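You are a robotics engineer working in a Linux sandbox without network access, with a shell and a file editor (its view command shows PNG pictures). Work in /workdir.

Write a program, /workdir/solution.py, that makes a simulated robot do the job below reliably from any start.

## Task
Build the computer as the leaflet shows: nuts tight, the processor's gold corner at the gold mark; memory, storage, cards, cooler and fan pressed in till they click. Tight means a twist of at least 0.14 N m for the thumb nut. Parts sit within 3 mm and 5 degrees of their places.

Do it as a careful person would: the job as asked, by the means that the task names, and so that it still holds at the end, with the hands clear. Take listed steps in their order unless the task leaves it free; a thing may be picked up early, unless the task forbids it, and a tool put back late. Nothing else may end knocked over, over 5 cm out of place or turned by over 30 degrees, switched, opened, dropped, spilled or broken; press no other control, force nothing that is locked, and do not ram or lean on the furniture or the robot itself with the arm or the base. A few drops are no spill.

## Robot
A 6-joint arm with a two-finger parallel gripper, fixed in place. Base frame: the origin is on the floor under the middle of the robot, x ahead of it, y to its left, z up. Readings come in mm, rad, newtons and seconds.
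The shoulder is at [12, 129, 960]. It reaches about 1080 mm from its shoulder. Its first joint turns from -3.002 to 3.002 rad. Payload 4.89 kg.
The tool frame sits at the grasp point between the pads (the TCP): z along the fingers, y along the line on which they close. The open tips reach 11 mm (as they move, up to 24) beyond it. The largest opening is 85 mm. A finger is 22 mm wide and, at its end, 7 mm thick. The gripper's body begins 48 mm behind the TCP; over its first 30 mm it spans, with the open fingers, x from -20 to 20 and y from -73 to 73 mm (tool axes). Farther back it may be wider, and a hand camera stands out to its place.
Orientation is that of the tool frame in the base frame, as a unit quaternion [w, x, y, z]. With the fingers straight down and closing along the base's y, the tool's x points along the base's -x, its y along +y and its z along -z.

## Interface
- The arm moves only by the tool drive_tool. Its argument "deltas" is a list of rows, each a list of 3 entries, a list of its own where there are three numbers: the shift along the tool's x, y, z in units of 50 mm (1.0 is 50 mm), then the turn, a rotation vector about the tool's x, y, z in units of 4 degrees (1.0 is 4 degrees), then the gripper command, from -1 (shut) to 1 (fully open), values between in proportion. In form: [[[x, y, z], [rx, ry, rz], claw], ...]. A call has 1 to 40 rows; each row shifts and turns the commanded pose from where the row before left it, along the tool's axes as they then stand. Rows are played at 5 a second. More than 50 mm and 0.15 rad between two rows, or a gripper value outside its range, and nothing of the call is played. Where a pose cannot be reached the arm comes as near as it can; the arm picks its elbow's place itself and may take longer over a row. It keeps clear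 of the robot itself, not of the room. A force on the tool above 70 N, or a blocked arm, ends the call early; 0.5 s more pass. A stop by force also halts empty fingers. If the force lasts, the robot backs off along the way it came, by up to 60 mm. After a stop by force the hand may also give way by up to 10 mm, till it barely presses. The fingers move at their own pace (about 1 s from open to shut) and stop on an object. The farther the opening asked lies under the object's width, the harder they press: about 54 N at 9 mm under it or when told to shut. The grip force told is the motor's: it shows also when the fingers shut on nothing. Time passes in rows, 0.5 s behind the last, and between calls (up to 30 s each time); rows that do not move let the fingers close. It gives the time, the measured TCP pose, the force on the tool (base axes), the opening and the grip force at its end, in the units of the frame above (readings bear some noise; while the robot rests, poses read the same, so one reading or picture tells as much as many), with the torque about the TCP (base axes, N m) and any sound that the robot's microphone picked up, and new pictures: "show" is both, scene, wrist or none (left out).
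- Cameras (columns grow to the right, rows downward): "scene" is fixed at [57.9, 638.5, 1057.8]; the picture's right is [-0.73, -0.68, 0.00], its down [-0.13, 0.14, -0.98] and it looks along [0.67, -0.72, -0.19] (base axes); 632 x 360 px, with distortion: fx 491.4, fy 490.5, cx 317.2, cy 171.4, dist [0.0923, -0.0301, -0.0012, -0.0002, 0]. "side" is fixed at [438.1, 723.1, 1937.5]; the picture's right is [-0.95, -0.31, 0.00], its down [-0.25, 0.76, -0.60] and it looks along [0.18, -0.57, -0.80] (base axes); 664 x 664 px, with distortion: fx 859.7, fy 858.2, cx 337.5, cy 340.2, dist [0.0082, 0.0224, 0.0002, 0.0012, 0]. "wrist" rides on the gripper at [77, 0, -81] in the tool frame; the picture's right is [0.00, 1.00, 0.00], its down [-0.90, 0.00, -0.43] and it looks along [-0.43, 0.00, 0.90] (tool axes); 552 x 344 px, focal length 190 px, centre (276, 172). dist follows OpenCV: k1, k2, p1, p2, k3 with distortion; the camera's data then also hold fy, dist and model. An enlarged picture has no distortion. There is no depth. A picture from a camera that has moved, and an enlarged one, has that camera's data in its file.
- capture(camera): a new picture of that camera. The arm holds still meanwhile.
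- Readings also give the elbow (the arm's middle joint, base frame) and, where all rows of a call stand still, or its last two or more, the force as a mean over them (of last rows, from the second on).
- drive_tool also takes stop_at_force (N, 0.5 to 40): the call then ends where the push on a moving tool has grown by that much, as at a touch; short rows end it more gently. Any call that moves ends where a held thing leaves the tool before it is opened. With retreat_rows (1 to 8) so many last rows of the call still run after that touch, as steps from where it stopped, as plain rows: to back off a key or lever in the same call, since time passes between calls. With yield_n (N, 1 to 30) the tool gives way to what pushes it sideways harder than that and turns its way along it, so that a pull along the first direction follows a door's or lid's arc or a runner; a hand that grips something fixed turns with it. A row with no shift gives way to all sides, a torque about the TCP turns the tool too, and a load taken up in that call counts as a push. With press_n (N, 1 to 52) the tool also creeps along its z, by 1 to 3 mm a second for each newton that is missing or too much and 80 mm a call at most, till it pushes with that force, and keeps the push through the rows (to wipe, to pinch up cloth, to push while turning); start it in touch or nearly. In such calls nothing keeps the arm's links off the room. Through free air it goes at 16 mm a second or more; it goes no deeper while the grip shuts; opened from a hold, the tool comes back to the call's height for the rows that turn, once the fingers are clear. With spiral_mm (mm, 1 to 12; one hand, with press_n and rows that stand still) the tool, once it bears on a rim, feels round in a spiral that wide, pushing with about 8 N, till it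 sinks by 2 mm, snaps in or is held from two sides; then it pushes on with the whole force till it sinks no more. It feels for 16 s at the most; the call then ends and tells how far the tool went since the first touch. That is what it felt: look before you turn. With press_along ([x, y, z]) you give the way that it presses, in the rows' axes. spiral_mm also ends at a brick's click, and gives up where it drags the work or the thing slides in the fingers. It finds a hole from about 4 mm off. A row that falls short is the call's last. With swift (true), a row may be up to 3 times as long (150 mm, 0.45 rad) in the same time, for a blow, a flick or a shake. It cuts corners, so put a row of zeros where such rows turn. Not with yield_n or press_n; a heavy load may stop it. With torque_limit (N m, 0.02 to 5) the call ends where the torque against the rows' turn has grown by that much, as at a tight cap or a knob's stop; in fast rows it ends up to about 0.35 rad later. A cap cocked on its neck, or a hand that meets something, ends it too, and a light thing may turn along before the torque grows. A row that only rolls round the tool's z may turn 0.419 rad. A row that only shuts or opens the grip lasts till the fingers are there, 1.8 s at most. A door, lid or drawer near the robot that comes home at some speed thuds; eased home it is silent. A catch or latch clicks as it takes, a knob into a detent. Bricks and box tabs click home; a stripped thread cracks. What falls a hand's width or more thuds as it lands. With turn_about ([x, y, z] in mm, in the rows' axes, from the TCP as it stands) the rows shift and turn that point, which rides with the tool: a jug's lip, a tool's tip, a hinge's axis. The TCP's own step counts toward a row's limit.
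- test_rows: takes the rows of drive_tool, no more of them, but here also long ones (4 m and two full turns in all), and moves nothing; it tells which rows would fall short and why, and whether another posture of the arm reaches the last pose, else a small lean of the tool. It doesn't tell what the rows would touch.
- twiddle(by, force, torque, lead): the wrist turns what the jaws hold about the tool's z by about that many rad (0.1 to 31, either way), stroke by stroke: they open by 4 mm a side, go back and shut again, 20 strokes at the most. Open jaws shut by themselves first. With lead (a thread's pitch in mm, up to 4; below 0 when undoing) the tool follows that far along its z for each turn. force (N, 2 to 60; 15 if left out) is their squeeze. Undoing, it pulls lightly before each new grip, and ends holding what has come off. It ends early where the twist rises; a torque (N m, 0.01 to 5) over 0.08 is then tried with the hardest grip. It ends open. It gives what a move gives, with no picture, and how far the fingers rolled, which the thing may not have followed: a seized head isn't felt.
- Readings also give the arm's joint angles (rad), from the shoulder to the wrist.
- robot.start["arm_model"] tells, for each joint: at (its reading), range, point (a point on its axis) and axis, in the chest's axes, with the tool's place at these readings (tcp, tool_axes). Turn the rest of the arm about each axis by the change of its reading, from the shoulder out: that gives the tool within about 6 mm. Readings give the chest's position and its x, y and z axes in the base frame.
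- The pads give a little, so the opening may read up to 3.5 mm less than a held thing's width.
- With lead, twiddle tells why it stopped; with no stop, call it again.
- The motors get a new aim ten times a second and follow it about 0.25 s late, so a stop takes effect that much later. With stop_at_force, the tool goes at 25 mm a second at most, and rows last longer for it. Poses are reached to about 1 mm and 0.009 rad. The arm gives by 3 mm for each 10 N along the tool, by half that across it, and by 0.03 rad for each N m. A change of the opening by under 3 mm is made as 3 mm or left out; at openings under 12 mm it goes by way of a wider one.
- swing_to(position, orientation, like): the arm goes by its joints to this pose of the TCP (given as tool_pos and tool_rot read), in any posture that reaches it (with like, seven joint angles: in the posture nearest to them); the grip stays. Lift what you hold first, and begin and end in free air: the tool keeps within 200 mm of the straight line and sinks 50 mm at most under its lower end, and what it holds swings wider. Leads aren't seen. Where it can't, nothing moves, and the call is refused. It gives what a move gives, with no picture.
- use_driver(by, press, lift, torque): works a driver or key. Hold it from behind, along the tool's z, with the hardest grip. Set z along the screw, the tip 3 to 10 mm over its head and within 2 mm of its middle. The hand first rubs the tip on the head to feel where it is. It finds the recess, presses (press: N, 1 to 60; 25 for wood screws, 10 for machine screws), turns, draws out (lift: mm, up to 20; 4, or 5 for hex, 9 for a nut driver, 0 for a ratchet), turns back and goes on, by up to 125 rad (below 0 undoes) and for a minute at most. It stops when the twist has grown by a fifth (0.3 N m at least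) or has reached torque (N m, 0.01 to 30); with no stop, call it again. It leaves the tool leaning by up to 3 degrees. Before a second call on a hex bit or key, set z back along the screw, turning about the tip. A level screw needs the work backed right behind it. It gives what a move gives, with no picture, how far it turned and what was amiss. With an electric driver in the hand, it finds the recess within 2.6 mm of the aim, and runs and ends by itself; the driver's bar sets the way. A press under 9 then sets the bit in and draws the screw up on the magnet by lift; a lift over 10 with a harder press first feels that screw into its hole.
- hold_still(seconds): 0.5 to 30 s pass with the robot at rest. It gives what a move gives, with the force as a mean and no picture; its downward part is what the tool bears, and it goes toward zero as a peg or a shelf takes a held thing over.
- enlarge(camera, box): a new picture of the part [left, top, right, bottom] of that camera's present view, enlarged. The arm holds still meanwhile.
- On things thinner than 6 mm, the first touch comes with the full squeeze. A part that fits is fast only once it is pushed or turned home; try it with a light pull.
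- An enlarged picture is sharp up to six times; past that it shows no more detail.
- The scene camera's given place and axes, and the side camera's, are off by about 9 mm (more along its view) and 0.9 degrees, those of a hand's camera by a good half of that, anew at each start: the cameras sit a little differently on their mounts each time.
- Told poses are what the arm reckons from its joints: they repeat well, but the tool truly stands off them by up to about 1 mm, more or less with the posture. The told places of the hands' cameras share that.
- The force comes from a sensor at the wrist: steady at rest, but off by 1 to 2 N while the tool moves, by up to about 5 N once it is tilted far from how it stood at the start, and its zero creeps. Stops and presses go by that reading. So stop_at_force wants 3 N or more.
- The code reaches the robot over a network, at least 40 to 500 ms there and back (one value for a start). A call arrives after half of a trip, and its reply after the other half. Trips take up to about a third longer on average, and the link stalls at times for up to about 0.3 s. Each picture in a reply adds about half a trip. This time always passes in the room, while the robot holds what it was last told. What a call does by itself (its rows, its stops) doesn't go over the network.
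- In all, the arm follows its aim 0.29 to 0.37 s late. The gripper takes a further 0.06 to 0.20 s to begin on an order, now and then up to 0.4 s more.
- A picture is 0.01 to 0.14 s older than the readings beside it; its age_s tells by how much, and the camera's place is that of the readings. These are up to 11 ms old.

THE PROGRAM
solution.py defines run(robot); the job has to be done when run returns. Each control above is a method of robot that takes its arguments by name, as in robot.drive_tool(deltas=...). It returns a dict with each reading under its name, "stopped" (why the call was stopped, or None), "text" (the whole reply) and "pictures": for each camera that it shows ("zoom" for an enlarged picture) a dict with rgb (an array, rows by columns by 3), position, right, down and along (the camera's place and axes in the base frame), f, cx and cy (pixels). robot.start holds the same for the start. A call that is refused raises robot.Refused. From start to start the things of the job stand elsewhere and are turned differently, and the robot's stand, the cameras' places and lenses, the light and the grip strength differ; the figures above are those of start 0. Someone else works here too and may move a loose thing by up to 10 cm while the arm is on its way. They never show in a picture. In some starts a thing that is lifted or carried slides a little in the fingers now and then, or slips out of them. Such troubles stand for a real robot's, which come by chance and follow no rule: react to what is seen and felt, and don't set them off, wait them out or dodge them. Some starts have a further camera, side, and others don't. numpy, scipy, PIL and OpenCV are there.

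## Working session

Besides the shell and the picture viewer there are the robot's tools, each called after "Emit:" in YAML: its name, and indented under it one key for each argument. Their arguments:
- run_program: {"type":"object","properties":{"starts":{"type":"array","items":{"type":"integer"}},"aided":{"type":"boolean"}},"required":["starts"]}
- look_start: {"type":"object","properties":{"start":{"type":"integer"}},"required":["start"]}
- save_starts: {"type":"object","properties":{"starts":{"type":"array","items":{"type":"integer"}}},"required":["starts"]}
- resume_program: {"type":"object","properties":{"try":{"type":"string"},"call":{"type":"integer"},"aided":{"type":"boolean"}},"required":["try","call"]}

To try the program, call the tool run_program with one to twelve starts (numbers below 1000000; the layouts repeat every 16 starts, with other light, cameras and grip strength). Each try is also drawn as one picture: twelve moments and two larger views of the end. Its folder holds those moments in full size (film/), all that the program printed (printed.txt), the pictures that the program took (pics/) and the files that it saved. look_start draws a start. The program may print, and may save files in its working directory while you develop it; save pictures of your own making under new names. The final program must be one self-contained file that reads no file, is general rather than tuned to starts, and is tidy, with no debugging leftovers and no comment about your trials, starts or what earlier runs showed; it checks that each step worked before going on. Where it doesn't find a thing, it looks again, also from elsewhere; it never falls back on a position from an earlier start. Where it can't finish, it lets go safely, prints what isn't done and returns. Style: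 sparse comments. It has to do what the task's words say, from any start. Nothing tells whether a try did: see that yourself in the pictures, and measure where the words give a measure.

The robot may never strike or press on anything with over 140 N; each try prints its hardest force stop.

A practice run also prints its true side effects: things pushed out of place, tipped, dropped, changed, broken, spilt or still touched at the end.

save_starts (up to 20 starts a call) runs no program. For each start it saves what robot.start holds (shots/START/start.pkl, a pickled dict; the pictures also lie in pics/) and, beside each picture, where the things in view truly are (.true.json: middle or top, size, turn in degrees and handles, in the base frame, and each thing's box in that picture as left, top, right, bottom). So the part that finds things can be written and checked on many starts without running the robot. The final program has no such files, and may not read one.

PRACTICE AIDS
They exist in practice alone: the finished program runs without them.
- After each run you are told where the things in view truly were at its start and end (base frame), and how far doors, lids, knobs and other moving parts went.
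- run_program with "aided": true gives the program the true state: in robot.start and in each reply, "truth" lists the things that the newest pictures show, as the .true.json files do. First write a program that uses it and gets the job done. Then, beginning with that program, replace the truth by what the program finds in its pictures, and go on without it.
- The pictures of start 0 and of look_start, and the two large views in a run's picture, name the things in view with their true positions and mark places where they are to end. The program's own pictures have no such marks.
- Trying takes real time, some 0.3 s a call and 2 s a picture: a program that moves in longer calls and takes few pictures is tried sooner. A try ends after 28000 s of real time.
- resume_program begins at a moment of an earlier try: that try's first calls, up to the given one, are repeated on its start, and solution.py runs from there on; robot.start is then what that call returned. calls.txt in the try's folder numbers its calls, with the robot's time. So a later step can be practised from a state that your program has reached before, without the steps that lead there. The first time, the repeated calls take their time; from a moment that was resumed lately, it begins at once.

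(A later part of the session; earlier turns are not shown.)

Emit:
run_program:
  starts: [208,209,210,211,212,213,214,215,216,218,220,221]
  aided: true

```text
start 208: the program ran to its end; ended at 1145 s after 551 calls; force stops 0; side effects: none; picture: runs/026_start208/film.png
truly, at the start (base frame, mm): mainboard middle [851.0, 225.0, 756.0], turned -84.0 degrees; spacer middle [683.0, 170.0, 747.0], turned 102.0 degrees; spacer middle [683.0, 39.0, 747.0], turned -178.0 degrees; spacer middle [617.0, -120.0, 747.0], turned -132.0 degrees; spacer middle [641.0, -188.0, 747.0], turned 131.0 degrees; processor middle [652.0, 125.0, 754.0], turned -90.0 degrees; power supply middle [701.0, -425.0, 781.0], turned 13.0 degrees; drive middle [875.0, -455.0, 778.0], turned 0.0 degrees; thumb nut middle [665.0, -42.0, 747.0], turned -45.0 degrees; thumb nut middle [674.0, -130.0, 747.0], turned 15.0 degrees; thumb nut middle [657.0, -231.0, 747.0], turned -87.0 degrees; thumb nut middle [612.0, -261.0, 747.0], turned -29.0 degrees; storage module middle [609.0, -459.0, 747.0], turned -92.0 degrees; memory stick middle [789.0, -415.0, 761.0], turned 0.0 degrees; memory stick middle [829.0, -415.0, 761.0], turned 0.0 degrees; cooler middle [653.0, 321.0, 782.0], turned -112.0 degrees
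truly, at the end (base frame, mm): mainboard middle [822.0, -55.0, 780.0], turned -90.0 degrees; spacer middle [915.0, 44.0, 757.0], turned 69.0 degrees; spacer middle [727.0, 44.0, 757.0], turned 171.0 degrees; spacer middle [916.0, -154.0, 757.0], turned -110.0 degrees; spacer middle [728.0, -154.0, 757.0], turned 139.0 degrees; processor middle [857.0, -35.0, 771.0], turned -90.0 degrees; power supply middle [822.0, -208.0, 791.0], turned 91.0 degrees; drive middle [823.0, -263.0, 785.0], turned 90.0 degrees; thumb nut middle [727.0, 44.0, 773.0], turned 106.0 degrees; thumb nut middle [728.0, -154.0, 773.0], turned 161.0 degrees; thumb nut middle [916.0, -154.0, 773.0], turned 51.0 degrees; thumb nut middle [915.0, 44.0, 773.0], turned 100.0 degrees; storage module middle [791.0, -31.0, 773.0], turned -90.0 degrees; memory stick middle [848.0, -105.0, 784.0], turned 90.0 degrees; memory stick middle [848.0, -130.0, 784.0], turned 90.0 degrees; cooler middle [857.0, -39.0, 827.0], turned -90.0 degrees
done 19

start 209: the program ran to its end; ended at 1278 s after 570 calls; force stops 0; side effects: none; picture: runs/026_start209/film.png
truly, at the start (base frame, mm): mainboard middle [949.0, 264.0, 756.0], turned 112.0 degrees; spacer middle [625.0, 216.0, 747.0], turned 93.0 degrees; spacer middle [666.0, -30.0, 747.0], turned -171.0 degrees; spacer middle [624.0, -249.0, 747.0], turned -159.0 degrees; spacer middle [664.0, -70.0, 747.0], turned -49.0 degrees; processor middle [652.0, 125.0, 754.0], turned -90.0 degrees; power supply middle [684.0, -389.0, 781.0], turned -41.0 degrees; drive middle [875.0, -455.0, 778.0], turned 0.0 degrees; thumb nut middle [636.0, -133.0, 747.0], turned -15.0 degrees; thumb nut middle [624.0, -177.0, 747.0], turned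 -30.0 degrees; thumb nut middle [670.0, -221.0, 747.0], turned 167.0 degrees; thumb nut middle [583.0, -278.0, 747.0], turned 150.0 degrees; storage module middle [711.0, -518.0, 747.0], turned -119.0 degrees; memory stick middle [789.0, -415.0, 761.0], turned 0.0 degrees; memory stick middle [829.0, -415.0, 761.0], turned 0.0 degrees; cooler middle [656.0, 338.0, 782.0], turned -162.0 degrees
truly, at the end (base frame, mm): mainboard middle [823.0, -55.0, 780.0], turned -90.0 degrees; spacer middle [916.0, 43.0, 757.0], turned 68.0 degrees; spacer middle [728.0, 43.0, 757.0], turned 177.0 degrees; spacer middle [915.0, -155.0, 757.0], turned -125.0 degrees; spacer middle [727.0, -154.0, 757.0], turned -63.0 degrees; processor middle [857.0, -35.0, 771.0], turned -90.0 degrees; power supply middle [822.0, -208.0, 791.0], turned 90.0 degrees; drive middle [822.0, -263.0, 785.0], turned 90.0 degrees; thumb nut middle [728.0, 44.0, 773.0], turned 129.0 degrees; thumb nut middle [916.0, -154.0, 773.0], turned 110.0 degrees; thumb nut middle [728.0, -154.0, 773.0], turned -49.0 degrees; thumb nut middle [916.0, 44.0, 773.0], turned -37.0 degrees; storage module middle [791.0, -30.0, 773.0], turned -90.0 degrees; memory stick middle [849.0, -105.0, 784.0], turned 90.0 degrees; memory stick middle [849.0, -130.0, 784.0], turned 90.0 degrees; cooler middle [857.0, -39.0, 827.0], turned -90.0 degrees
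done 19

start 210: the program ran to its end; ended at 1513 s after 642 calls; force stops 0; side effects: none; picture: runs/026_start210/film.png
truly, at the start (base frame, mm): mainboard middle [887.0, 130.0, 756.0], turned -91.0 degrees; spacer middle [728.0, -35.0, 747.0], turned 127.0 degrees; spacer middle [654.0, -155.0, 747.0], turned 111.0 degrees; spacer middle [780.0, -430.0, 747.0], turned -91.0 degrees; spacer middle [725.0, -87.0, 747.0], turned -125.0 degrees; processor middle [702.0, 25.0, 754.0], turned -90.0 degrees; power supply middle [767.0, -541.0, 781.0], turned 22.0 degrees; drive middle [925.0, -555.0, 778.0], turned 0.0 degrees; thumb nut middle [730.0, -367.0, 747.0], turned -3.0 degrees; thumb nut middle [709.0, -171.0, 747.0], turned 168.0 degrees; thumb nut middle [704.0, -295.0, 747.0], turned 114.0 degrees; thumb nut middle [730.0, -430.0, 747.0], turned -87.0 degrees; storage module middle [670.0, -594.0, 747.0], turned -51.0 degrees; memory stick middle [839.0, -515.0, 761.0], turned 0.0 degrees; memory stick middle [879.0, -515.0, 761.0], turned 0.0 degrees; cooler middle [687.0, 196.0, 782.0], turned 99.0 degrees
truly, at the end (base frame, mm): mainboard middle [871.0, -155.0, 780.0], turned -90.0 degrees; spacer middle [777.0, -56.0, 757.0], turned 134.0 degrees; spacer middle [776.0, -254.0, 757.0], turned 105.0 degrees; spacer middle [966.0, -255.0, 757.0], turned -55.0 degrees; spacer middle [965.0, -57.0, 757.0], turned -107.0 degrees; processor middle [906.0, -135.0, 771.0], turned -90.0 degrees; power supply middle [871.0, -308.0, 791.0], turned 90.0 degrees; drive middle [871.0, -363.0, 785.0], turned 90.0 degrees; thumb nut middle [965.0, -254.0, 773.0], turned 72.0 degrees; thumb nut middle [777.0, -56.0, 773.0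], turned -54.0 degrees; thumb nut middle [777.0, -254.0, 773.0], turned -108.0 degrees; thumb nut middle [965.0, -56.0, 773.0], turned 87.0 degrees; storage module middle [840.0, -130.0, 773.0], turned -90.0 degrees; memory stick middle [897.0, -205.0, 784.0], turned 90.0 degrees; memory stick middle [897.0, -230.0, 784.0], turned 90.0 degrees; cooler middle [906.0, -139.0, 827.0], turned -90.0 degrees
done 19

start 211: the program ran to its end; ended at 1155 s after 552 calls; force stops 0; side effects: none; picture: runs/026_start211/film.png
truly, at the start (base frame, mm): mainboard middle [943.0, 159.0, 756.0], turned -95.0 degrees; spacer middle [579.0, -179.0, 747.0], turned 114.0 degrees; spacer middle [623.0, -489.0, 747.0], turned -14.0 degrees; spacer middle [593.0, -226.0, 747.0], turned 129.0 degrees; spacer middle [530.0, -132.0, 747.0], turned -128.0 degrees; processor middle [602.0, 25.0, 754.0], turned -90.0 degrees; power supply middle [637.0, -608.0, 781.0], turned 74.0 degrees; drive middle [825.0, -555.0, 778.0], turned 0.0 degrees; thumb nut middle [550.0, -253.0, 747.0], turned -147.0 degrees; thumb nut middle [632.0, -190.0, 747.0], turned -101.0 degrees; thumb nut middle [562.0, -402.0, 747.0], turned 81.0 degrees; thumb nut middle [574.0, -316.0, 747.0], turned 39.0 degrees; storage module middle [654.0, -446.0, 747.0], turned 1.0 degrees; memory stick middle [739.0, -515.0, 761.0], turned 0.0 degrees; memory stick middle [779.0, -515.0, 761.0], turned 0.0 degrees; cooler middle [687.0, 180.0, 782.0], turned -8.0 degrees
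truly, at the end (base frame, mm): mainboard middle [771.0, -154.0, 780.0], turned -90.0 degrees; spacer middle [676.0, -56.0, 757.0], turned 140.0 degrees; spacer middle [866.0, -253.0, 757.0], turned 5.0 degrees; spacer middle [677.0, -253.0, 757.0], turned 134.0 degrees; spacer middle [865.0, -54.0, 757.0], turned -102.0 degrees; processor middle [806.0, -134.0, 771.0], turned -90.0 degrees; power supply middle [771.0, -307.0, 791.0], turned 90.0 degrees; drive middle [772.0, -362.0, 785.0], turned 90.0 degrees; thumb nut middle [865.0, -253.0, 773.0], turned 13.0 degrees; thumb nut middle [676.0, -56.0, 773.0], turned 35.0 degrees; thumb nut middle [864.0, -55.0, 773.0], turned -109.0 degrees; thumb nut middle [677.0, -254.0, 773.0], turned -165.0 degrees; storage module middle [740.0, -129.0, 773.0], turned -90.0 degrees; memory stick middle [798.0, -204.0, 784.0], turned 90.0 degrees; memory stick middle [798.0, -229.0, 784.0], turned 91.0 degrees; cooler middle [806.0, -137.0, 827.0], turned -90.0 degrees
done 19

start 212: the program ran to its end; ended at 1914 s after 748 calls; force stops 0; side effects: pc nut0 on the floor; picture: runs/026_start212/film.png
truly, at the start (base frame, mm): mainboard middle [917.0, 259.0, 756.0], turned -93.0 degrees; spacer middle [668.0, 33.0, 747.0], turned -122.0 degrees; spacer middle [1018.0, 26.0, 747.0], turned -126.0 degrees; spacer middle [752.0, -268.0, 747.0], turned 91.0 degrees; spacer middle [707.0, 117.0, 747.0], turned 154.0 degrees; processor middle [702.0, 175.0, 754.0], turned -90.0 degrees; power supply middle [779.0, -369.0, 781.0], turned 3.0 degrees; drive middle [925.0, -405.0, 778.0], turned 0.0 degrees; thumb nut middle [678.0, -20.0, 747.0], turned 154.0 degrees; thumb nut middle [725.0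, -100.0, 747.0], turned -153.0 degrees; thumb nut middle [708.0, -219.0, 747.0], turned 134.0 degrees; thumb nut middle [640.0, -188.0, 747.0], turned 179.0 degrees; storage module middle [697.0, -374.0, 747.0], turned -74.0 degrees; memory stick middle [839.0, -365.0, 761.0], turned 0.0 degrees; memory stick middle [879.0, -365.0, 761.0], turned 0.0 degrees; cooler middle [702.0, 377.0, 782.0], turned -57.0 degrees
truly, at the end (base frame, mm): mainboard middle [869.0, -5.0, 780.0], turned -90.0 degrees; spacer middle [963.0, 95.0, 757.0], turned -118.0 degrees; spacer middle [964.0, -103.0, 757.0], turned -131.0 degrees; spacer middle [777.0, -105.0, 757.0], turned 155.0 degrees; spacer middle [774.0, 93.0, 757.0], turned 136.0 degrees; processor middle [904.0, 15.0, 771.0], turned -90.0 degrees; power supply middle [871.0, -158.0, 791.0], turned 90.0 degrees; drive middle [872.0, -214.0, 785.0], turned 91.0 degrees; thumb nut middle [531.0, 1917.0, 11.0], turned -31.0 degrees; thumb nut middle [776.0, -105.0, 773.0], turned -8.0 degrees; thumb nut middle [962.0, 95.0, 773.0], turned -56.0 degrees; thumb nut middle [964.0, -103.0, 773.0], turned -66.0 degrees; storage module middle [838.0, 20.0, 773.0], turned -90.0 degrees; memory stick middle [895.0, -55.0, 784.0], turned 90.0 degrees; memory stick middle [896.0, -80.0, 784.0], turned 90.0 degrees; cooler middle [904.0, 11.0, 827.0], turned -90.0 degrees
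FAILED nut 1 Failed('nut 1: it was not found')
done 18

start 213: the program ran to its end; ended at 1205 s after 560 calls; force stops 0; side effects: none; picture: runs/026_start213/film.png
truly, at the start (base frame, mm): mainboard middle [795.0, 224.0, 756.0], turned -178.0 degrees; spacer middle [868.0, -128.0, 747.0], turned 163.0 degrees; spacer middle [527.0, -166.0, 747.0], turned -37.0 degrees; spacer middle [535.0, -66.0, 747.0], turned 18.0 degrees; spacer middle [575.0, -276.0, 747.0], turned 103.0 degrees; processor middle [552.0, 75.0, 754.0], turned -90.0 degrees; power supply middle [635.0, -432.0, 781.0], turned 0.0 degrees; drive middle [775.0, -505.0, 778.0], turned 0.0 degrees; thumb nut middle [550.0, -110.0, 747.0], turned -146.0 degrees; thumb nut middle [538.0, -208.0, 747.0], turned -114.0 degrees; thumb nut middle [546.0, -357.0, 747.0], turned 174.0 degrees; thumb nut middle [525.0, -433.0, 747.0], turned -131.0 degrees; storage module middle [557.0, -556.0, 747.0], turned 155.0 degrees; memory stick middle [689.0, -465.0, 761.0], turned 0.0 degrees; memory stick middle [729.0, -465.0, 761.0], turned 0.0 degrees; cooler middle [513.0, 170.0, 782.0], turned 96.0 degrees
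truly, at the end (base frame, mm): mainboard middle [723.0, -104.0, 780.0], turned -90.0 degrees; spacer middle [816.0, -203.0, 757.0], turned 156.0 degrees; spacer middle [816.0, -6.0, 757.0], turned -14.0 degrees; spacer middle [629.0, -6.0, 757.0], turned 36.0 degrees; spacer middle [628.0, -204.0, 757.0], turned 108.0 degrees; processor middle [758.0, -84.0, 771.0], turned -90.0 degrees; power supply middle [722.0, -258.0, 791.0], turned 90.0 degrees; drive middle [722.0, -313.0, 785.0], turned 90.0 degrees; thumb nut middle [628.0, -6.0, 773.0], turned 0.0 degrees; thumb nut middle [628.0, -204.0, 773.0], turned 35.0 degrees; thumb nut middle [816.0, -204.0, 773.0], turned -66.0 degrees; thumb nut middle [816.0, -6.0, 773.0], turned 36.0 degrees; storage module middle [692.0, -79.0, 773.0], turned 90.0 degrees; memory stick middle [749.0, -154.0, 784.0], turned 90.0 degrees; memory stick middle [749.0, -179.0, 784.0], turned 90.0 degrees; cooler middle [758.0, -88.0, 827.0], turned -90.0 degrees
done 19

start 214: the program ran to its end; ended at 2307 s after 949 calls; force stops 0; side effects: none; picture: runs/026_start214/film.png
truly, at the start (base frame, mm): mainboard middle [937.0, 210.0, 756.0], turned -90.0 degrees; spacer middle [799.0, 191.0, 747.0], turned -5.0 degrees; spacer middle [698.0, 190.0, 747.0], turned 21.0 degrees; spacer middle [752.0, 65.0, 747.0], turned -132.0 degrees; spacer middle [785.0, -2.0, 747.0], turned 1.0 degrees; processor middle [752.0, 125.0, 754.0], turned -90.0 degrees; power supply middle [815.0, -406.0, 781.0], turned 11.0 degrees; drive middle [975.0, -455.0, 778.0], turned 0.0 degrees; thumb nut middle [743.0, -74.0, 747.0], turned 138.0 degrees; thumb nut middle [738.0, -138.0, 747.0], turned 52.0 degrees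; thumb nut middle [779.0, -200.0, 747.0], turned -175.0 degrees; thumb nut middle [739.0, -217.0, 747.0], turned 162.0 degrees; storage module middle [723.0, -532.0, 747.0], turned 13.0 degrees; memory stick middle [889.0, -415.0, 761.0], turned 0.0 degrees; memory stick middle [929.0, -415.0, 761.0], turned 0.0 degrees; cooler middle [745.0, 275.0, 782.0], turned -177.0 degrees
truly, at the end (base frame, mm): mainboard middle [914.0, -55.0, 780.0], turned -90.0 degrees; spacer middle [1009.0, -154.0, 757.0], turned -91.0 degrees; spacer middle [1008.0, 45.0, 757.0], turned -2.0 degrees; spacer middle [821.0, -153.0, 757.0], turned -147.0 degrees; spacer middle [820.0, 45.0, 757.0], turned -4.0 degrees; processor middle [950.0, -34.0, 771.0], turned -90.0 degrees; power supply middle [915.0, -207.0, 791.0], turned 90.0 degrees; drive middle [968.0, -438.0, 760.0], turned 177.0 degrees; thumb nut middle [821.0, 44.0, 773.0], turned -68.0 degrees; thumb nut middle [1009.0, -153.0, 773.0], turned 103.0 degrees; thumb nut middle [821.0, -154.0, 773.0], turned -41.0 degrees; thumb nut middle [1009.0, 45.0, 773.0], turned -120.0 degrees; storage module middle [883.0, -30.0, 773.0], turned 90.0 degrees; memory stick middle [907.0, 160.0, 743.0], turned 180.0 degrees; memory stick middle [940.0, -130.0, 784.0], turned 90.0 degrees; cooler middle [949.0, -38.0, 827.0], turned -90.0 degrees
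FAILED memory stick 1 Failed('memory stick 1: found no way to grip it')
FAILED network card Failed('network card: found no way to grip it')
FAILED drive Failed('drive: found no way to grip it')
done 16

start 215: the program ran to its end; ended at 2369 s after 1004 calls; force stops 0; side effects: none; picture: runs/026_start215/film.png
truly, at the start (base frame, mm): mainboard middle [763.0, 260.0, 756.0], turned 163.0 degrees; spacer middle [564.0, 53.0, 747.0], turned 68.0 degrees; spacer middle [583.0, -56.0, 747.0], turned 33.0 degrees; spacer middle [504.0, 180.0, 747.0], turned -150.0 degrees; spacer middle [560.0, -289.0, 747.0], turned 36.0 degrees; processor middle [552.0, 125.0, 754.0], turned -90.0 degrees; power supply middle [580.0, -421.0, 781.0], turned -50.0 degrees; drive middle [775.0, -455.0, 778.0], turned 0.0 degrees; thumb nut middle [539.0, -51.0, 747.0], turned 113.0 degrees; thumb nut middle [568.0, -173.0, 747.0], turned 74.0 degrees; thumb nut middle [604.0, -311.0, 747.0], turned -118.0 degrees; thumb nut middle [510.0, -310.0, 747.0], turned 62.0 degrees; storage module middle [512.0, -127.0, 747.0], turned 71.0 degrees; memory stick middle [689.0, -415.0, 761.0], turned 0.0 degrees; memory stick middle [729.0, -415.0, 761.0], turned 0.0 degrees; cooler middle [537.0, 278.0, 782.0], turned 75.0 degrees
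truly, at the end (base frame, mm): mainboard middle [720.0, -54.0, 780.0], turned -90.0 degrees; spacer middle [626.0, 44.0, 757.0], turned 76.0 degrees; spacer middle [627.0, -153.0, 757.0], turned 25.0 degrees; spacer middle [814.0, 44.0, 757.0], turned -171.0 degrees; spacer middle [814.0, -154.0, 757.0], turned 52.0 degrees; processor middle [755.0, -34.0, 771.0], turned -90.0 degrees; power supply middle [580.0, -421.0, 781.0], turned -50.0 degrees; drive middle [721.0, -262.0, 785.0], turned 90.0 degrees; thumb nut middle [626.0, 44.0, 773.0], turned -98.0 degrees; thumb nut middle [627.0, -154.0, 773.0], turned -133.0 degrees; thumb nut middle [815.0, -154.0, 773.0], turned 49.0 degrees; thumb nut middle [814.0, 44.0, 773.0], turned -129.0 degrees; storage module middle [689.0, -30.0, 773.0], turned 90.0 degrees; memory stick middle [746.0, -104.0, 784.0], turned 90.0 degrees; memory stick middle [746.0, -129.0, 784.0], turned 90.0 degrees; cooler middle [755.0, -38.0, 827.0], turned -90.0 degrees
FAILED fan Failed('fan: it could not be gripped')
FAILED power supply Failed('power supply: it could not be gripped')
done 17

start 216: the program ran to its end; ended at 1434 s after 597 calls; force stops 0; side effects: none; picture: runs/026_start216/film.png
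truly, at the start (base frame, mm): mainboard middle [824.0, 144.0, 756.0], turned 176.0 degrees; spacer middle [563.0, -167.0, 747.0], turned -69.0 degrees; spacer middle [542.0, -131.0, 747.0], turned 96.0 degrees; spacer middle [624.0, 138.0, 747.0], turned 40.0 degrees; spacer middle [553.0, -357.0, 747.0], turned -95.0 degrees; processor middle [552.0, 25.0, 754.0], turned -90.0 degrees; power supply middle [624.0, -494.0, 781.0], turned -169.0 degrees; drive middle [775.0, -555.0, 778.0], turned 0.0 degrees; thumb nut middle [530.0, -207.0, 747.0], turned 0.0 degrees; thumb nut middle [523.0, -264.0, 747.0], turned 166.0 degrees; thumb nut middle [490.0, -323.0, 747.0], turned -108.0 degrees; thumb nut middle [527.0, -466.0, 747.0], turned 1.0 degrees; storage module middle [561.0, -633.0, 747.0], turned 149.0 degrees; memory stick middle [689.0, -515.0, 761.0], turned 0.0 degrees; memory stick middle [729.0, -515.0, 761.0], turned 0.0 degrees; cooler middle [545.0, 254.0, 782.0], turned 122.0 degrees
truly, at the end (base frame, mm): mainboard middle [723.0, -155.0, 780.0], turned -90.0 degrees; spacer middle [628.0, -254.0, 757.0], turned -73.0 degrees; spacer middle [628.0, -56.0, 757.0], turned 119.0 degrees; spacer middle [816.0, -56.0, 757.0], turned 21.0 degrees; spacer middle [816.0, -253.0, 757.0], turned -77.0 degrees; processor middle [758.0, -135.0, 771.0], turned -90.0 degrees; power supply middle [721.0, -307.0, 791.0], turned -90.0 degrees; drive middle [722.0, -363.0, 785.0], turned 90.0 degrees; thumb nut middle [628.0, -56.0, 773.0], turned 154.0 degrees; thumb nut middle [628.0, -254.0, 773.0], turned -44.0 degrees; thumb nut middle [816.0, -254.0, 773.0], turned 50.0 degrees; thumb nut middle [816.0, -56.0, 773.0], turned 175.0 degrees; storage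 module middle [692.0, -130.0, 773.0], turned 90.0 degrees; memory stick middle [748.0, -205.0, 785.0], turned 90.0 degrees; memory stick middle [749.0, -230.0, 784.0], turned 90.0 degrees; cooler middle [757.0, -138.0, 827.0], turned -91.0 degrees
done 19

start 218: the program ran to its end; ended at 1268 s after 562 calls; force stops 0; side effects: none; picture: runs/026_start218/film.png
truly, at the start (base frame, mm): mainboard middle [760.0, 324.0, 756.0], turned 101.0 degrees; spacer middle [482.0, 328.0, 747.0], turned 73.0 degrees; spacer middle [549.0, -58.0, 747.0], turned 31.0 degrees; spacer middle [510.0, -350.0, 747.0], turned 158.0 degrees; spacer middle [564.0, 45.0, 747.0], turned 25.0 degrees; processor middle [552.0, 175.0, 754.0], turned -90.0 degrees; power supply middle [606.0, -382.0, 781.0], turned -3.0 degrees; drive middle [775.0, -405.0, 778.0], turned 0.0 degrees; thumb nut middle [547.0, -180.0, 747.0], turned -179.0 degrees; thumb nut middle [505.0, -60.0, 747.0], turned -81.0 degrees; thumb nut middle [556.0, -115.0, 747.0], turned -116.0 degrees; thumb nut middle [616.0, -262.0, 747.0], turned 152.0 degrees; storage module middle [518.0, -452.0, 747.0], turned 76.0 degrees; memory stick middle [689.0, -365.0, 761.0], turned 0.0 degrees; memory stick middle [729.0, -365.0, 761.0], turned 0.0 degrees; cooler middle [564.0, 369.0, 782.0], turned -166.0 degrees
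truly, at the end (base frame, mm): mainboard middle [719.0, -5.0, 780.0], turned -90.0 degrees; spacer middle [626.0, -105.0, 757.0], turned 16.0 degrees; spacer middle [814.0, -103.0, 757.0], turned -165.0 degrees; spacer middle [623.0, 94.0, 757.0], turned 19.0 degrees; processor middle [754.0, 15.0, 771.0], turned -91.0 degrees; power supply middle [721.0, -158.0, 791.0], turned 91.0 degrees; drive middle [721.0, -213.0, 785.0], turned 91.0 degrees; thumb nut middle [812.0, 96.0, 773.0], turned -13.0 degrees; thumb nut middle [624.0, 93.0, 773.0], turned 85.0 degrees; thumb nut middle [626.0, -105.0, 773.0], turned 26.0 degrees; thumb nut middle [814.0, -102.0, 773.0], turned -24.0 degrees; storage module middle [688.0, 20.0, 773.0], turned 90.0 degrees; memory stick middle [746.0, -55.0, 784.0], turned 91.0 degrees; memory stick middle [746.0, -80.0, 784.0], turned 90.0 degrees; cooler middle [754.0, 12.0, 827.0], turned -89.0 degrees; cooler fan middle [754.0, -18.0, 844.0], turned 91.0 degrees
done 19

start 220: the program ran to its end; ended at 1615 s after 666 calls; force stops 0; side effects: none; picture: runs/026_start220/film.png
truly, at the start (base frame, mm): mainboard middle [738.0, -246.0, 756.0], turned 50.0 degrees; spacer middle [461.0, -166.0, 747.0], turned -10.0 degrees; spacer middle [369.0, -332.0, 747.0], turned 128.0 degrees; spacer middle [298.0, -600.0, 747.0], turned 167.0 degrees; spacer middle [267.0, -383.0, 747.0], turned 68.0 degrees; processor middle [514.0, -196.0, 754.0], turned -135.0 degrees; power supply middle [114.0, -607.0, 781.0], turned -42.0 degrees; drive middle [262.0, -764.0, 778.0], turned -45.0 degrees; thumb nut middle [299.0, -416.0, 747.0], turned 16.0 degrees; thumb nut middle [237.0, -502.0, 747.0], turned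 113.0 degrees; thumb nut middle [229.0, -452.0, 747.0], turned -138.0 degrees; thumb nut middle [218.0, -548.0, 747.0], turned 9.0 degrees; storage module middle [208.0, -821.0, 747.0], turned 139.0 degrees; memory stick middle [229.0, -674.0, 761.0], turned -45.0 degrees; memory stick middle [257.0, -703.0, 761.0], turned -45.0 degrees; cooler middle [662.0, -44.0, 782.0], turned 154.0 degrees
truly, at the end (base frame, mm): mainboard middle [507.0, -441.0, 780.0], turned -134.0 degrees; spacer middle [644.0, -436.0, 757.0], turned -27.0 degrees; spacer middle [509.0, -304.0, 757.0], turned 137.0 degrees; spacer middle [505.0, -578.0, 757.0], turned -112.0 degrees; spacer middle [371.0, -447.0, 757.0], turned 80.0 degrees; processor middle [546.0, -451.0, 771.0], turned -134.0 degrees; power supply middle [400.0, -550.0, 791.0], turned 46.0 degrees; drive middle [362.0, -589.0, 785.0], turned 46.0 degrees; thumb nut middle [509.0, -304.0, 773.0], turned 178.0 degrees; thumb nut middle [505.0, -577.0, 773.0], turned -82.0 degrees; thumb nut middle [371.0, -446.0, 773.0], turned 20.0 degrees; thumb nut middle [644.0, -436.0, 773.0], turned -126.0 degrees; storage module middle [502.0, -401.0, 773.0], turned 46.0 degrees; memory stick middle [491.0, -494.0, 784.0], turned 46.0 degrees; memory stick middle [473.0, -512.0, 784.0], turned 46.0 degrees; cooler middle [662.0, -291.0, 793.0], turned -44.0 degrees
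FAILED fan Failed('fan: found no way to grip it')
done 18

start 221: the program ran to its end; ended at 1737 s after 734 calls; force stops 0; side effects: none; picture: runs/026_start221/film.png
truly, at the start (base frame, mm): mainboard middle [924.0, 149.0, 756.0], turned -95.0 degrees; spacer middle [837.0, 338.0, 747.0], turned -152.0 degrees; spacer middle [661.0, 23.0, 747.0], turned 68.0 degrees; spacer middle [653.0, -390.0, 747.0], turned 37.0 degrees; spacer middle [721.0, 14.0, 747.0], turned -35.0 degrees; processor middle [702.0, 75.0, 754.0], turned -90.0 degrees; power supply middle [756.0, -489.0, 781.0], turned 3.0 degrees; drive middle [925.0, -505.0, 778.0], turned 0.0 degrees; thumb nut middle [706.0, -169.0, 747.0], turned 115.0 degrees; thumb nut middle [728.0, -364.0, 747.0], turned 85.0 degrees; thumb nut middle [705.0, -236.0, 747.0], turned -136.0 degrees; thumb nut middle [646.0, -305.0, 747.0], turned -98.0 degrees; storage module middle [685.0, -499.0, 747.0], turned -73.0 degrees; memory stick middle [839.0, -465.0, 761.0], turned 0.0 degrees; memory stick middle [879.0, -465.0, 761.0], turned 0.0 degrees; cooler middle [685.0, 314.0, 782.0], turned 171.0 degrees
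truly, at the end (base frame, mm): mainboard middle [869.0, -104.0, 780.0], turned -90.0 degrees; spacer middle [963.0, -6.0, 757.0], turned -175.0 degrees; spacer middle [963.0, -204.0, 757.0], turned 47.0 degrees; spacer middle [775.0, -203.0, 757.0], turned 55.0 degrees; spacer middle [775.0, -6.0, 757.0], turned -42.0 degrees; processor middle [903.0, -84.0, 771.0], turned -90.0 degrees; power supply middle [869.0, -257.0, 791.0], turned 90.0 degrees; drive middle [868.0, -313.0, 785.0], turned 90.0 degrees; thumb nut middle [775.0, -6.0, 773.0], turned -90.0 degrees; thumb nut middle [963.0, -204.0, 773.0], turned 168.0 degrees; thumb nut middle [775.0, -204.0, 773.0], turned -14.0 degrees; thumb nut middle [963.0, -6.0, 773.0], turned 60.0 degrees; storage module middle [838.0, -79.0, 773.0], turned -90.0 degrees; memory stick middle [894.0, -155.0, 784.0], turned 90.0 degrees; memory stick middle [863.0, 109.0, 743.0], turned 0.0 degrees; cooler middle [904.0, -88.0, 827.0], turned -90.0 degrees
FAILED memory stick 2 Failed('memory stick 2: found no way to grip it')
done 18
```

```bash
cd /workdir && for s in 208 209 210 211 212 213 214 215 216 218 220 221; do echo "== $s"; grep -h "MISHAP\|FAILED\|PRESS_ON\|FIRM_UP\|EXAMINED\|Traceback" runs/026_start$s/log.txt | cut -c1-120 | uniq -c | head -30; done
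```

```text
== 208
      1 EXAMINED spacer 1 0.18
      1 EXAMINED mainboard 0.18
      1 PRESS_ON cooler ([0, 0, 115], [0.0, 0.0, -1.0], 'x') 0.04262280046762952
== 209
      1 EXAMINED spacer 4 0.25
      1 MISHAP fan Lost('it slipped from the fingers')
== 210
      1 FIRM_UP [-0.76  0.05 17.22  0.    0.05 -0.  ]
      1 PRESS_ON graphics card ([0, 0, 78], [0.0, 0.0, -1.0], 'x') 0.06767177549565387
      1 FIRM_UP [ 0.77  0.    9.23  0.   -0.02 -0.  ]
== 211
== 212
      1 EXAMINED spacer 1 0.35
      1 EXAMINED spacer 2 0.38
      1 EXAMINED spacer 4 0.2
      1 MISHAP mainboard Lost('it slipped from the fingers')
      1 MISHAP nut 1 Failed('it is not on its stud')
      5 MISHAP nut 1 Failed('it was not found')
      1 FAILED nut 1 Failed('nut 1: it was not found')
      1 FIRM_UP [ 1.32 -0.15 13.83 -0.    0.    0.  ]
== 213
      1 EXAMINED spacer 1 0.44
== 214
      1 EXAMINED spacer 1 0.41
      1 PRESS_ON storage module ([0, 0, 24], [0.0, 0.0, -1.0], 'x') 0.040545640863444116
      1 MISHAP memory stick 1 Lost('it slipped from the fingers')
      1 FIRM_UP [ 0.72  0.12  2.04  0.   -0.05  0.  ]
      1 MISHAP memory stick 1 Failed('it would not go in')
      4 MISHAP memory stick 1 Failed('found no way to grip it')
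      1 FAILED memory stick 1 Failed('memory stick 1: found no way to grip it')
      1 MISHAP network card Failed('it is stuck in the rack')
      1 MISHAP network card Failed('the arm was stopped on its way')
      4 MISHAP network card Failed('found no way to grip it')
      1 FAILED network card Failed('network card: found no way to grip it')
      1 FIRM_UP [-5.74 -0.09 30.07 -0.    0.05  0.  ]
      1 PRESS_ON graphics card ([0, 0, 78], [0.0, 0.0, -1.0], 'x') 0.04063509995154497
      1 MISHAP drive Lost('it slipped from the fingers')
      5 MISHAP drive Failed('found no way to grip it')
      1 FAILED drive Failed('drive: found no way to grip it')
== 215
      6 MISHAP fan Failed('it could not be gripped')
      1 FAILED fan Failed('fan: it could not be gripped')
      6 MISHAP power supply Failed('it could not be gripped')
      1 FAILED power supply Failed('power supply: it could not be gripped')
== 216
      1 EXAMINED spacer 1 0.25
      1 PRESS_ON storage module ([0, 0, 24], [0.0, 0.0, -1.0], 'x') 0.07473054553398853
      1 MISHAP memory stick 2 Lost('it slipped from the fingers')
      1 PRESS_ON fan ([0, 0, 50], [0.0, 0.0, -1.0], 'x') 0.07237397480389594
== 218
      1 EXAMINED spacer 1 0.4
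      1 EXAMINED spacer 4 0.28
== 220
      1 EXAMINED mainboard 0.16
      1 PRESS_ON storage module ([0, 0, 24], [0.0, 0.0, -1.0], 'x') 0.03743511214045286
      1 MISHAP storage module Failed('it would not click')
      1 PRESS_ON fan ([0, 0, 50], [0.0, 0.0, -1.0], 'x') 0.045072043190418264
      1 MISHAP fan Failed('it would not click')
      1 MISHAP fan Failed('it was not found')
      4 MISHAP fan Failed('found no way to grip it')
      1 FAILED fan Failed('fan: found no way to grip it')
== 221
      1 PRESS_ON storage module ([0, 0, 24], [0.0, 0.0, -1.0], 'x') 0.05411072291697086
      1 FIRM_UP [ 0.85  0.18  0.38  0.   -0.07 -0.  ]
      1 MISHAP memory stick 2 Failed('it would not go in')
      5 MISHAP memory stick 2 Failed('found no way to grip it')
      1 FAILED memory stick 2 Failed('memory stick 2: found no way to grip it')
      1 FIRM_UP [-1.12  0.16 18.06  0.    0.15 -0.  ]
```

```bash
cd /workdir && cat ctx.py; cat runs/026_start208/printed.txt | tail -5; ls runs/026_start208 | grep -v "pkl"; ls runs/026_start208/film
```

```text
import sys,re,glob
# ctx.py RUN START regex before after [max] [width]
a=sys.argv; L=open(glob.glob('runs/%s_start%s'%(a[1],a[2]))[0]+'/log.txt').read().split('\n')
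L=[l for l in L if not(l.startswith('    cand') or l.startswith('  view') or 'checkpoint' in l or l.startswith('route'))]
n=0; W=int(a[7]) if len(a)>7 else 190
for i,l in enumerate(L):
    if re.search(a[3],l):
        for x in L[max(0,i-int(a[4])):i+int(a[5])+1]:
            x=re.sub(' +',' ',x).replace('np.float64','').replace('array','').replace('[ ','[').replace('stop_at_force','saf').replace("'press_n': ",'P').replace("'spiral_mm': ",'S').replace('the tool went since the first touch','went')
            x=re.sub(r'(\.\d\d)\d+',r'\1',x); x=re.sub(r' M \[[^]]*\]','',x); print(x[:W])
        print('--'); n+=1
        if n>=(int(a[6]) if len(a)>6 else 1): break
done 19
calls.txt
film
film.png
log.txt
pics
printed.txt
solution.py
00_0s.png
01_77s.png
02_102s.png
03_156s.png
04_197s.png
05_280s.png
06_346s.png
07_488s.png
08_606s.png
09_836s.png
10_986s.png
11_1145s.png
```

View /workdir/runs/026_start208/film.png

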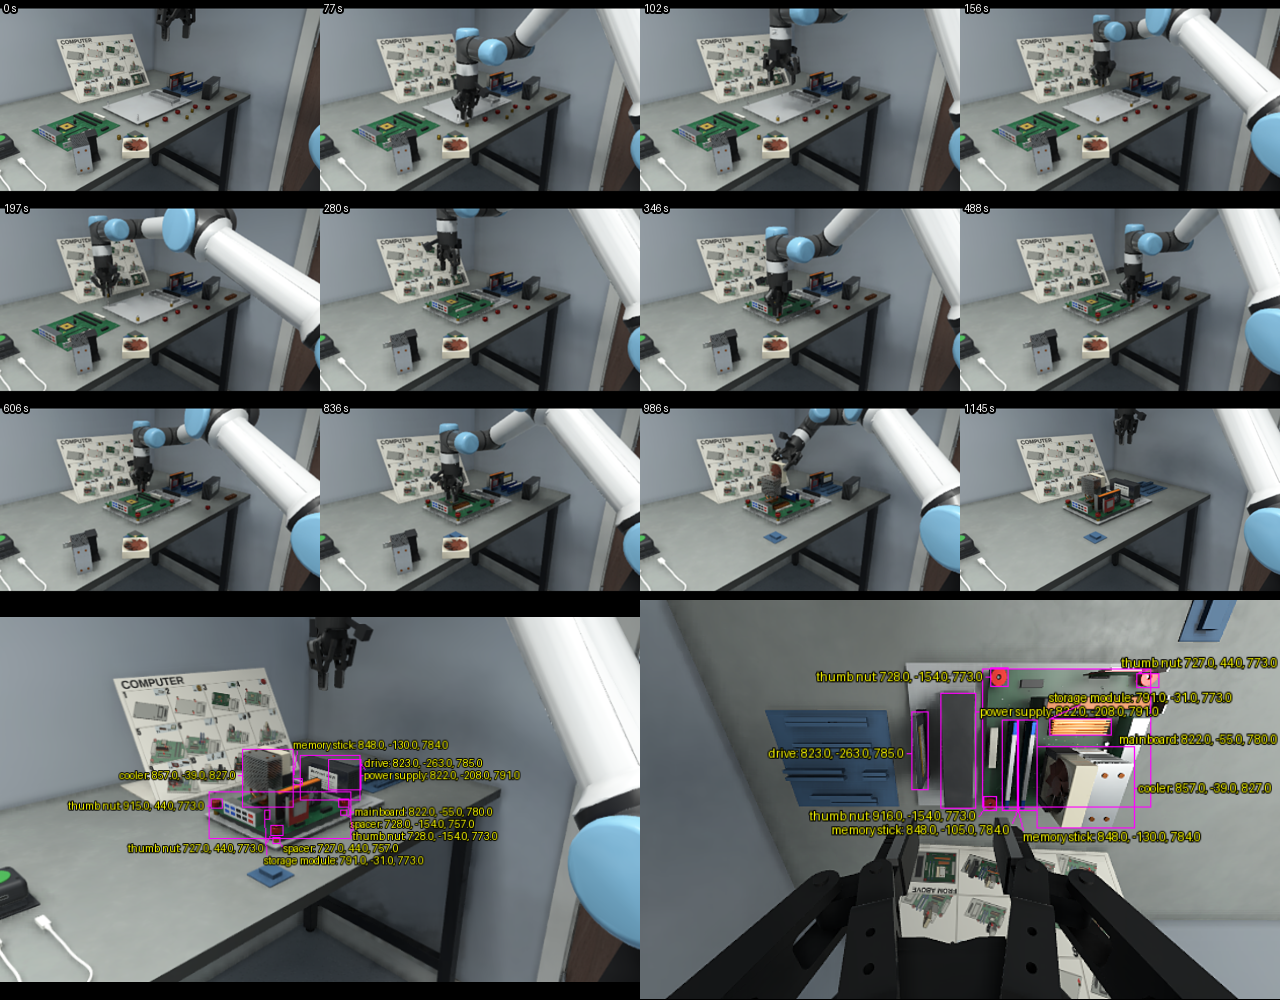

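```bash
cd /workdir && python3 ctx.py 026 212 "START nut 1" 0 60 1 170
```

```text
START nut 1
STROKE 5.6 ([0, 0, 13], [0.0, 0.0, -1.0], 'y')
PLAN nut 1 (([0, 0, 13], [0.0, 0.0, -1.0], 'y'), 0, 0.0) 0.0 True
 #165 475.0 n12 at [678.9 -20.7 862.3] e [0.2 -0.1 0.1] [4 -2 -1] F [-0.2 0.7 0.9] w 29.1 g 0 
confirm nut 1 [-0.92 -0.22 0.65 0. -0. -0. ] sup 0.98 q 0.91 136
 #167 479.5 n14 at [678.2 -20.4 797.4] e [0.4 0.4 -0.5] [4 -2 1] F [0.5 0.4 0.1] w 29.1 g 0 {'saf': 5} 
confirm nut 1 [-0.25 0.16 0.1 0. -0. 0. ] sup 0.97 q 0.94 135
 #169 482.6 n7 at [677.8 -20.2 767.2] e [0.3 0.5 -0.8] [4 -2 1] F [-0.6 0.6 0.4] w 29.1 g 0 {'saf': 5} 
 #170 484.7 n2 at [677.9 -20.1 767.3] e [0.4 0.6 -0.7] [-1 6 -1] F [0.1 0.4 -0.1] w 20.3 g 54 
 #171 486.5 n4 at [678. -19.9 787. ] e [0.5 0.8 -1. ] [-1 6 -1] F [0.1 0.7 -0.7] w 20.3 g 54 
 #172 493.9 n31 at [778.1 93.4 817.8] e [-0. 0.1 -1.8] [0 6 -2] F [0.1 1.2 -0.3] w 20.3 g 54 
 #173 495.3 n2 at [777.9 93.8 819.7] e [-0.2 0.5 0.1] [-2 -6 6] F [-0.7 0.3 0.1] w 20.3 g 54 
base tray [1.5 -0.2 -0.2 0. -0.2 1.3] sup 0.96 25
register [1.6 1.2 -0.1 0.1 -1.1 -2. ] sup 0.83 136
held nut 1 [0.5 0.4 -0.7 -0.7 -4.5 -0. ] [-1.7 0.7 1.8 -0.4 -22.9 -0.1] sup 0.75 0.68 gain 0.06 [94, 44] 
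TRUE nut 1 vs nominal [-0.2 -0.2 -0.3] vs hold [-0.3 -0.2 0.3] tilt 0
 #176 498.5 n4 at [778.5 91.9 808.3] e [0.6 0.1 -0.1] [-2 -6 4] F [0.1 0.6 0.1] w 20.3 g 54 {'saf': 5} 
 #177 499.9 n2 at [778.6 91.9 808.3] e [0.7 0.1 -0.1] [-2 -6 4] F [-0.1 0.6 0.1] w 20.3 g 54 
 #178 501.6 n7 at [778.2 91.9 804.3] e [0.3 0.1 16.8] [-2 -4 2] F [0.3 1. 0.7] w 20.3 g 54 {'saf': 5} stopped in row 4: touch
TOUCH nut 1 height 12.8
 #179 508.7 n8 at [782.5 91.8 799.5] e [4.4 -0. -4.8] [-2 2 -7] F [-0.5 0.8 7.6] w 20.3 g 54 {P11.09, S3} went: [4.0, 0.1, -5.0] | stopped in row 8: it sank and bears aga
 #180 510.4 n3 at [782.5 91.8 799.5] e [0. -0. 0.] [0 0 0] F [-0.4 0.2 1.4] w 20.3 g 54 {P1.09} 
RESULT nut 1 caught 0 height 8.0
 #181 512.1 n2 at [782.2 92.1 798.4] e [-0.3 0.3 -1.1] [0 0 0] F [-0. 0.2 0.3] w 26.4 g 0 
 #182 513.9 n4 at [782.5 92. 796.5] e [-0.2 0.4 -1.2] [2 0 -5] F [-0.3 0.6 0.7] w 26.4 g 0 
 #183 515.7 n2 at [782.5 92.1 796.5] e [0. 0.1 0. ] [0 0 8] F [-0.1 0.5 0.9] w 18.4 g 0 
 #184 518.1 n6 at [781.2 91.8 795.8] e [-1.6 -0.1 -0.9] [-4 7 0] F [-4.9 1.3 -1. ] w 18.9 g 2 {'torque_limit': 0.25} 
twist -0.00 turned 1.6 miss 1.5
 #185 520.3 n6 at [782. 92.1 796.7] e [0.2 -0.3 0. ] [0 0 5] F [0.1 0.8 0.4] w 18.4 g 0 {'torque_limit': 0.25} 
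twist -0.01 turned 3.2 miss 0.1
 #186 522.6 n6 at [781.5 91.9 796.4] e [-0.2 -0.4 -0.3] [-1 6 9] F [-0.9 0.5 0.2] w 18.4 g 1 {'torque_limit': 0.25} heard: thud, thud
twist -0.00 turned 4.8 miss 0.1
 #187 524.3 n3 at [781.7 91.8 796.5] e [0. -0.5 -0.2] [-5 3 6] F [-0.4 0.6 0.1] w 18.4 g 0 {'torque_limit': 0.25} 
twist -0.01 turned 5.6 miss 0.6
 #188 529.1 n18 at [782.1 92.4 798. ] e [0.4 0.3 0.3] [-2 -2 10] F [0. 0.6 -0.7] w 28.5 g 0 
 #189 530.8 n2 at [782.1 92.4 798.1] e [0.2 0.2 0.3] [-1 -1 3] F [-0.1 0.8 -0.9] w 18.4 g 0 
 #190 533.1 n6 at [781.5 91.7 797.3] e [-0.4 -0.5 -0.4] [-1 2 2] F [-2.5 1. -0.1] w 18.4 g 2 {'torque_limit': 0.25} 
twist -0.00 turned 7.2 miss 0.1
 #191 535.3 n6 at [781.9 91.9 797.5] e [0.1 -0.3 -0.2] [1 -2 4] F [0.3 1.1 -0.7] w 18.4 g 0 {'torque_limit': 0.25} 
twist -0.01 turned 8.8 miss 0.2
 #192 538.0 n8 at [781.6 91.7 797.5] e [-0.1 -0.5 -0.2] [1 4 4] F [0.3 0.8 -1.1] w 18.4 g 0 {'torque_limit': 0.25} 
twist 0.01 turned 11.2 miss 0.4
 #193 543.0 n18 at [781.9 91.9 796.8] e [0.1 -0.1 -0.9] [0 0 2] F [0.4 1.1 -0.2] w 28.5 g 0 
 #194 544.6 n2 at [781.9 91.9 796.9] e [0.1 -0.1 -0.5] [0 0 1] F [0.2 1. -0. ] w 17.3 g 0 
MISHAP nut 1 Failed('it is not on its stud')
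 #195 546.3 n3 at [781.5 92.1 847.5] e [-0.3 0.1 0.1] [0 0 1] F [-0.1 0.6 0. ] w 17.3 g 0 
STROKE 5.6 ([0, 0, 13], [0.0, 0.0, -1.0], 'y')
 #196 549.8 n12 at [790. 67.3 944.3] e [-0.1 -0.5 -0.2] [-3 0 0] F [-0. 1.5 -0.3] w 85.1 g 0 
 #198 555.1 n18 at [758.1 88.1 944.1] e [0.2 -0.4 -0.4] [-4 0 4] F [0.2 0.7 -0.1] w 85.1 g 0 
 #200 560.3 n18 at [784.4 116.5 944. ] e [0.5 -0.1 -0.5] [-3 6 0] F [-0.6 0.4 -0.5] w 85.1 g 0 
 #202 565.5 n17 at [723.3 345.2 1068.6] e [0.7 0.4 -0.3] [-2 2 -3] F [-0.5 0.9 0.2] w 85.1 g 0 
 #205 569.4 n9 at [722.8 94.9 1069.4] e [0.5 0.1 0.1] [-2 2 -3] F [-0. 0.7 -0. ] w 85.1 g 0 
 #208 573.3 n9 at [722.2 -155. 1069.8] e [0.2 0.2 0.1] [-2 2 -3] F [0.1 0.8 0. ] w 85.1 g 0 
 #211 577.3 n9 at [722.3 -405.4 1069.8] e [0.5 -0.2 -0.3] [-2 2 -3] F [-0.1 0.6 -0.1] w 85.1 g 0 
follow mainboard [-0.55 -1.98 0. -0. 0. -0. ] sup 0.82 0.83 7154
follow rack [-0.13 0.73 -0. -0. 0. -0. ] sup 0.91 0.92 616
confirm pad [-0.21 -0.09 0.1 0. -0. 0. ] sup 0.98 q 0.81 510
confirm processor [0.82 -0.62 0.51 -0. 0. -0. ] sup 0.94 q 0.76 1291
confirm storage module [0.34 0.1 -0.25 0. -0. 0. ] sup 0.90 q 0.85 1162
confirm fan [0.31 0.03 0.44 -0. -0. 0.01] sup 0.79 q 0.70 1116
blades [0.72 0.12 0.25 0.38]
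--
```

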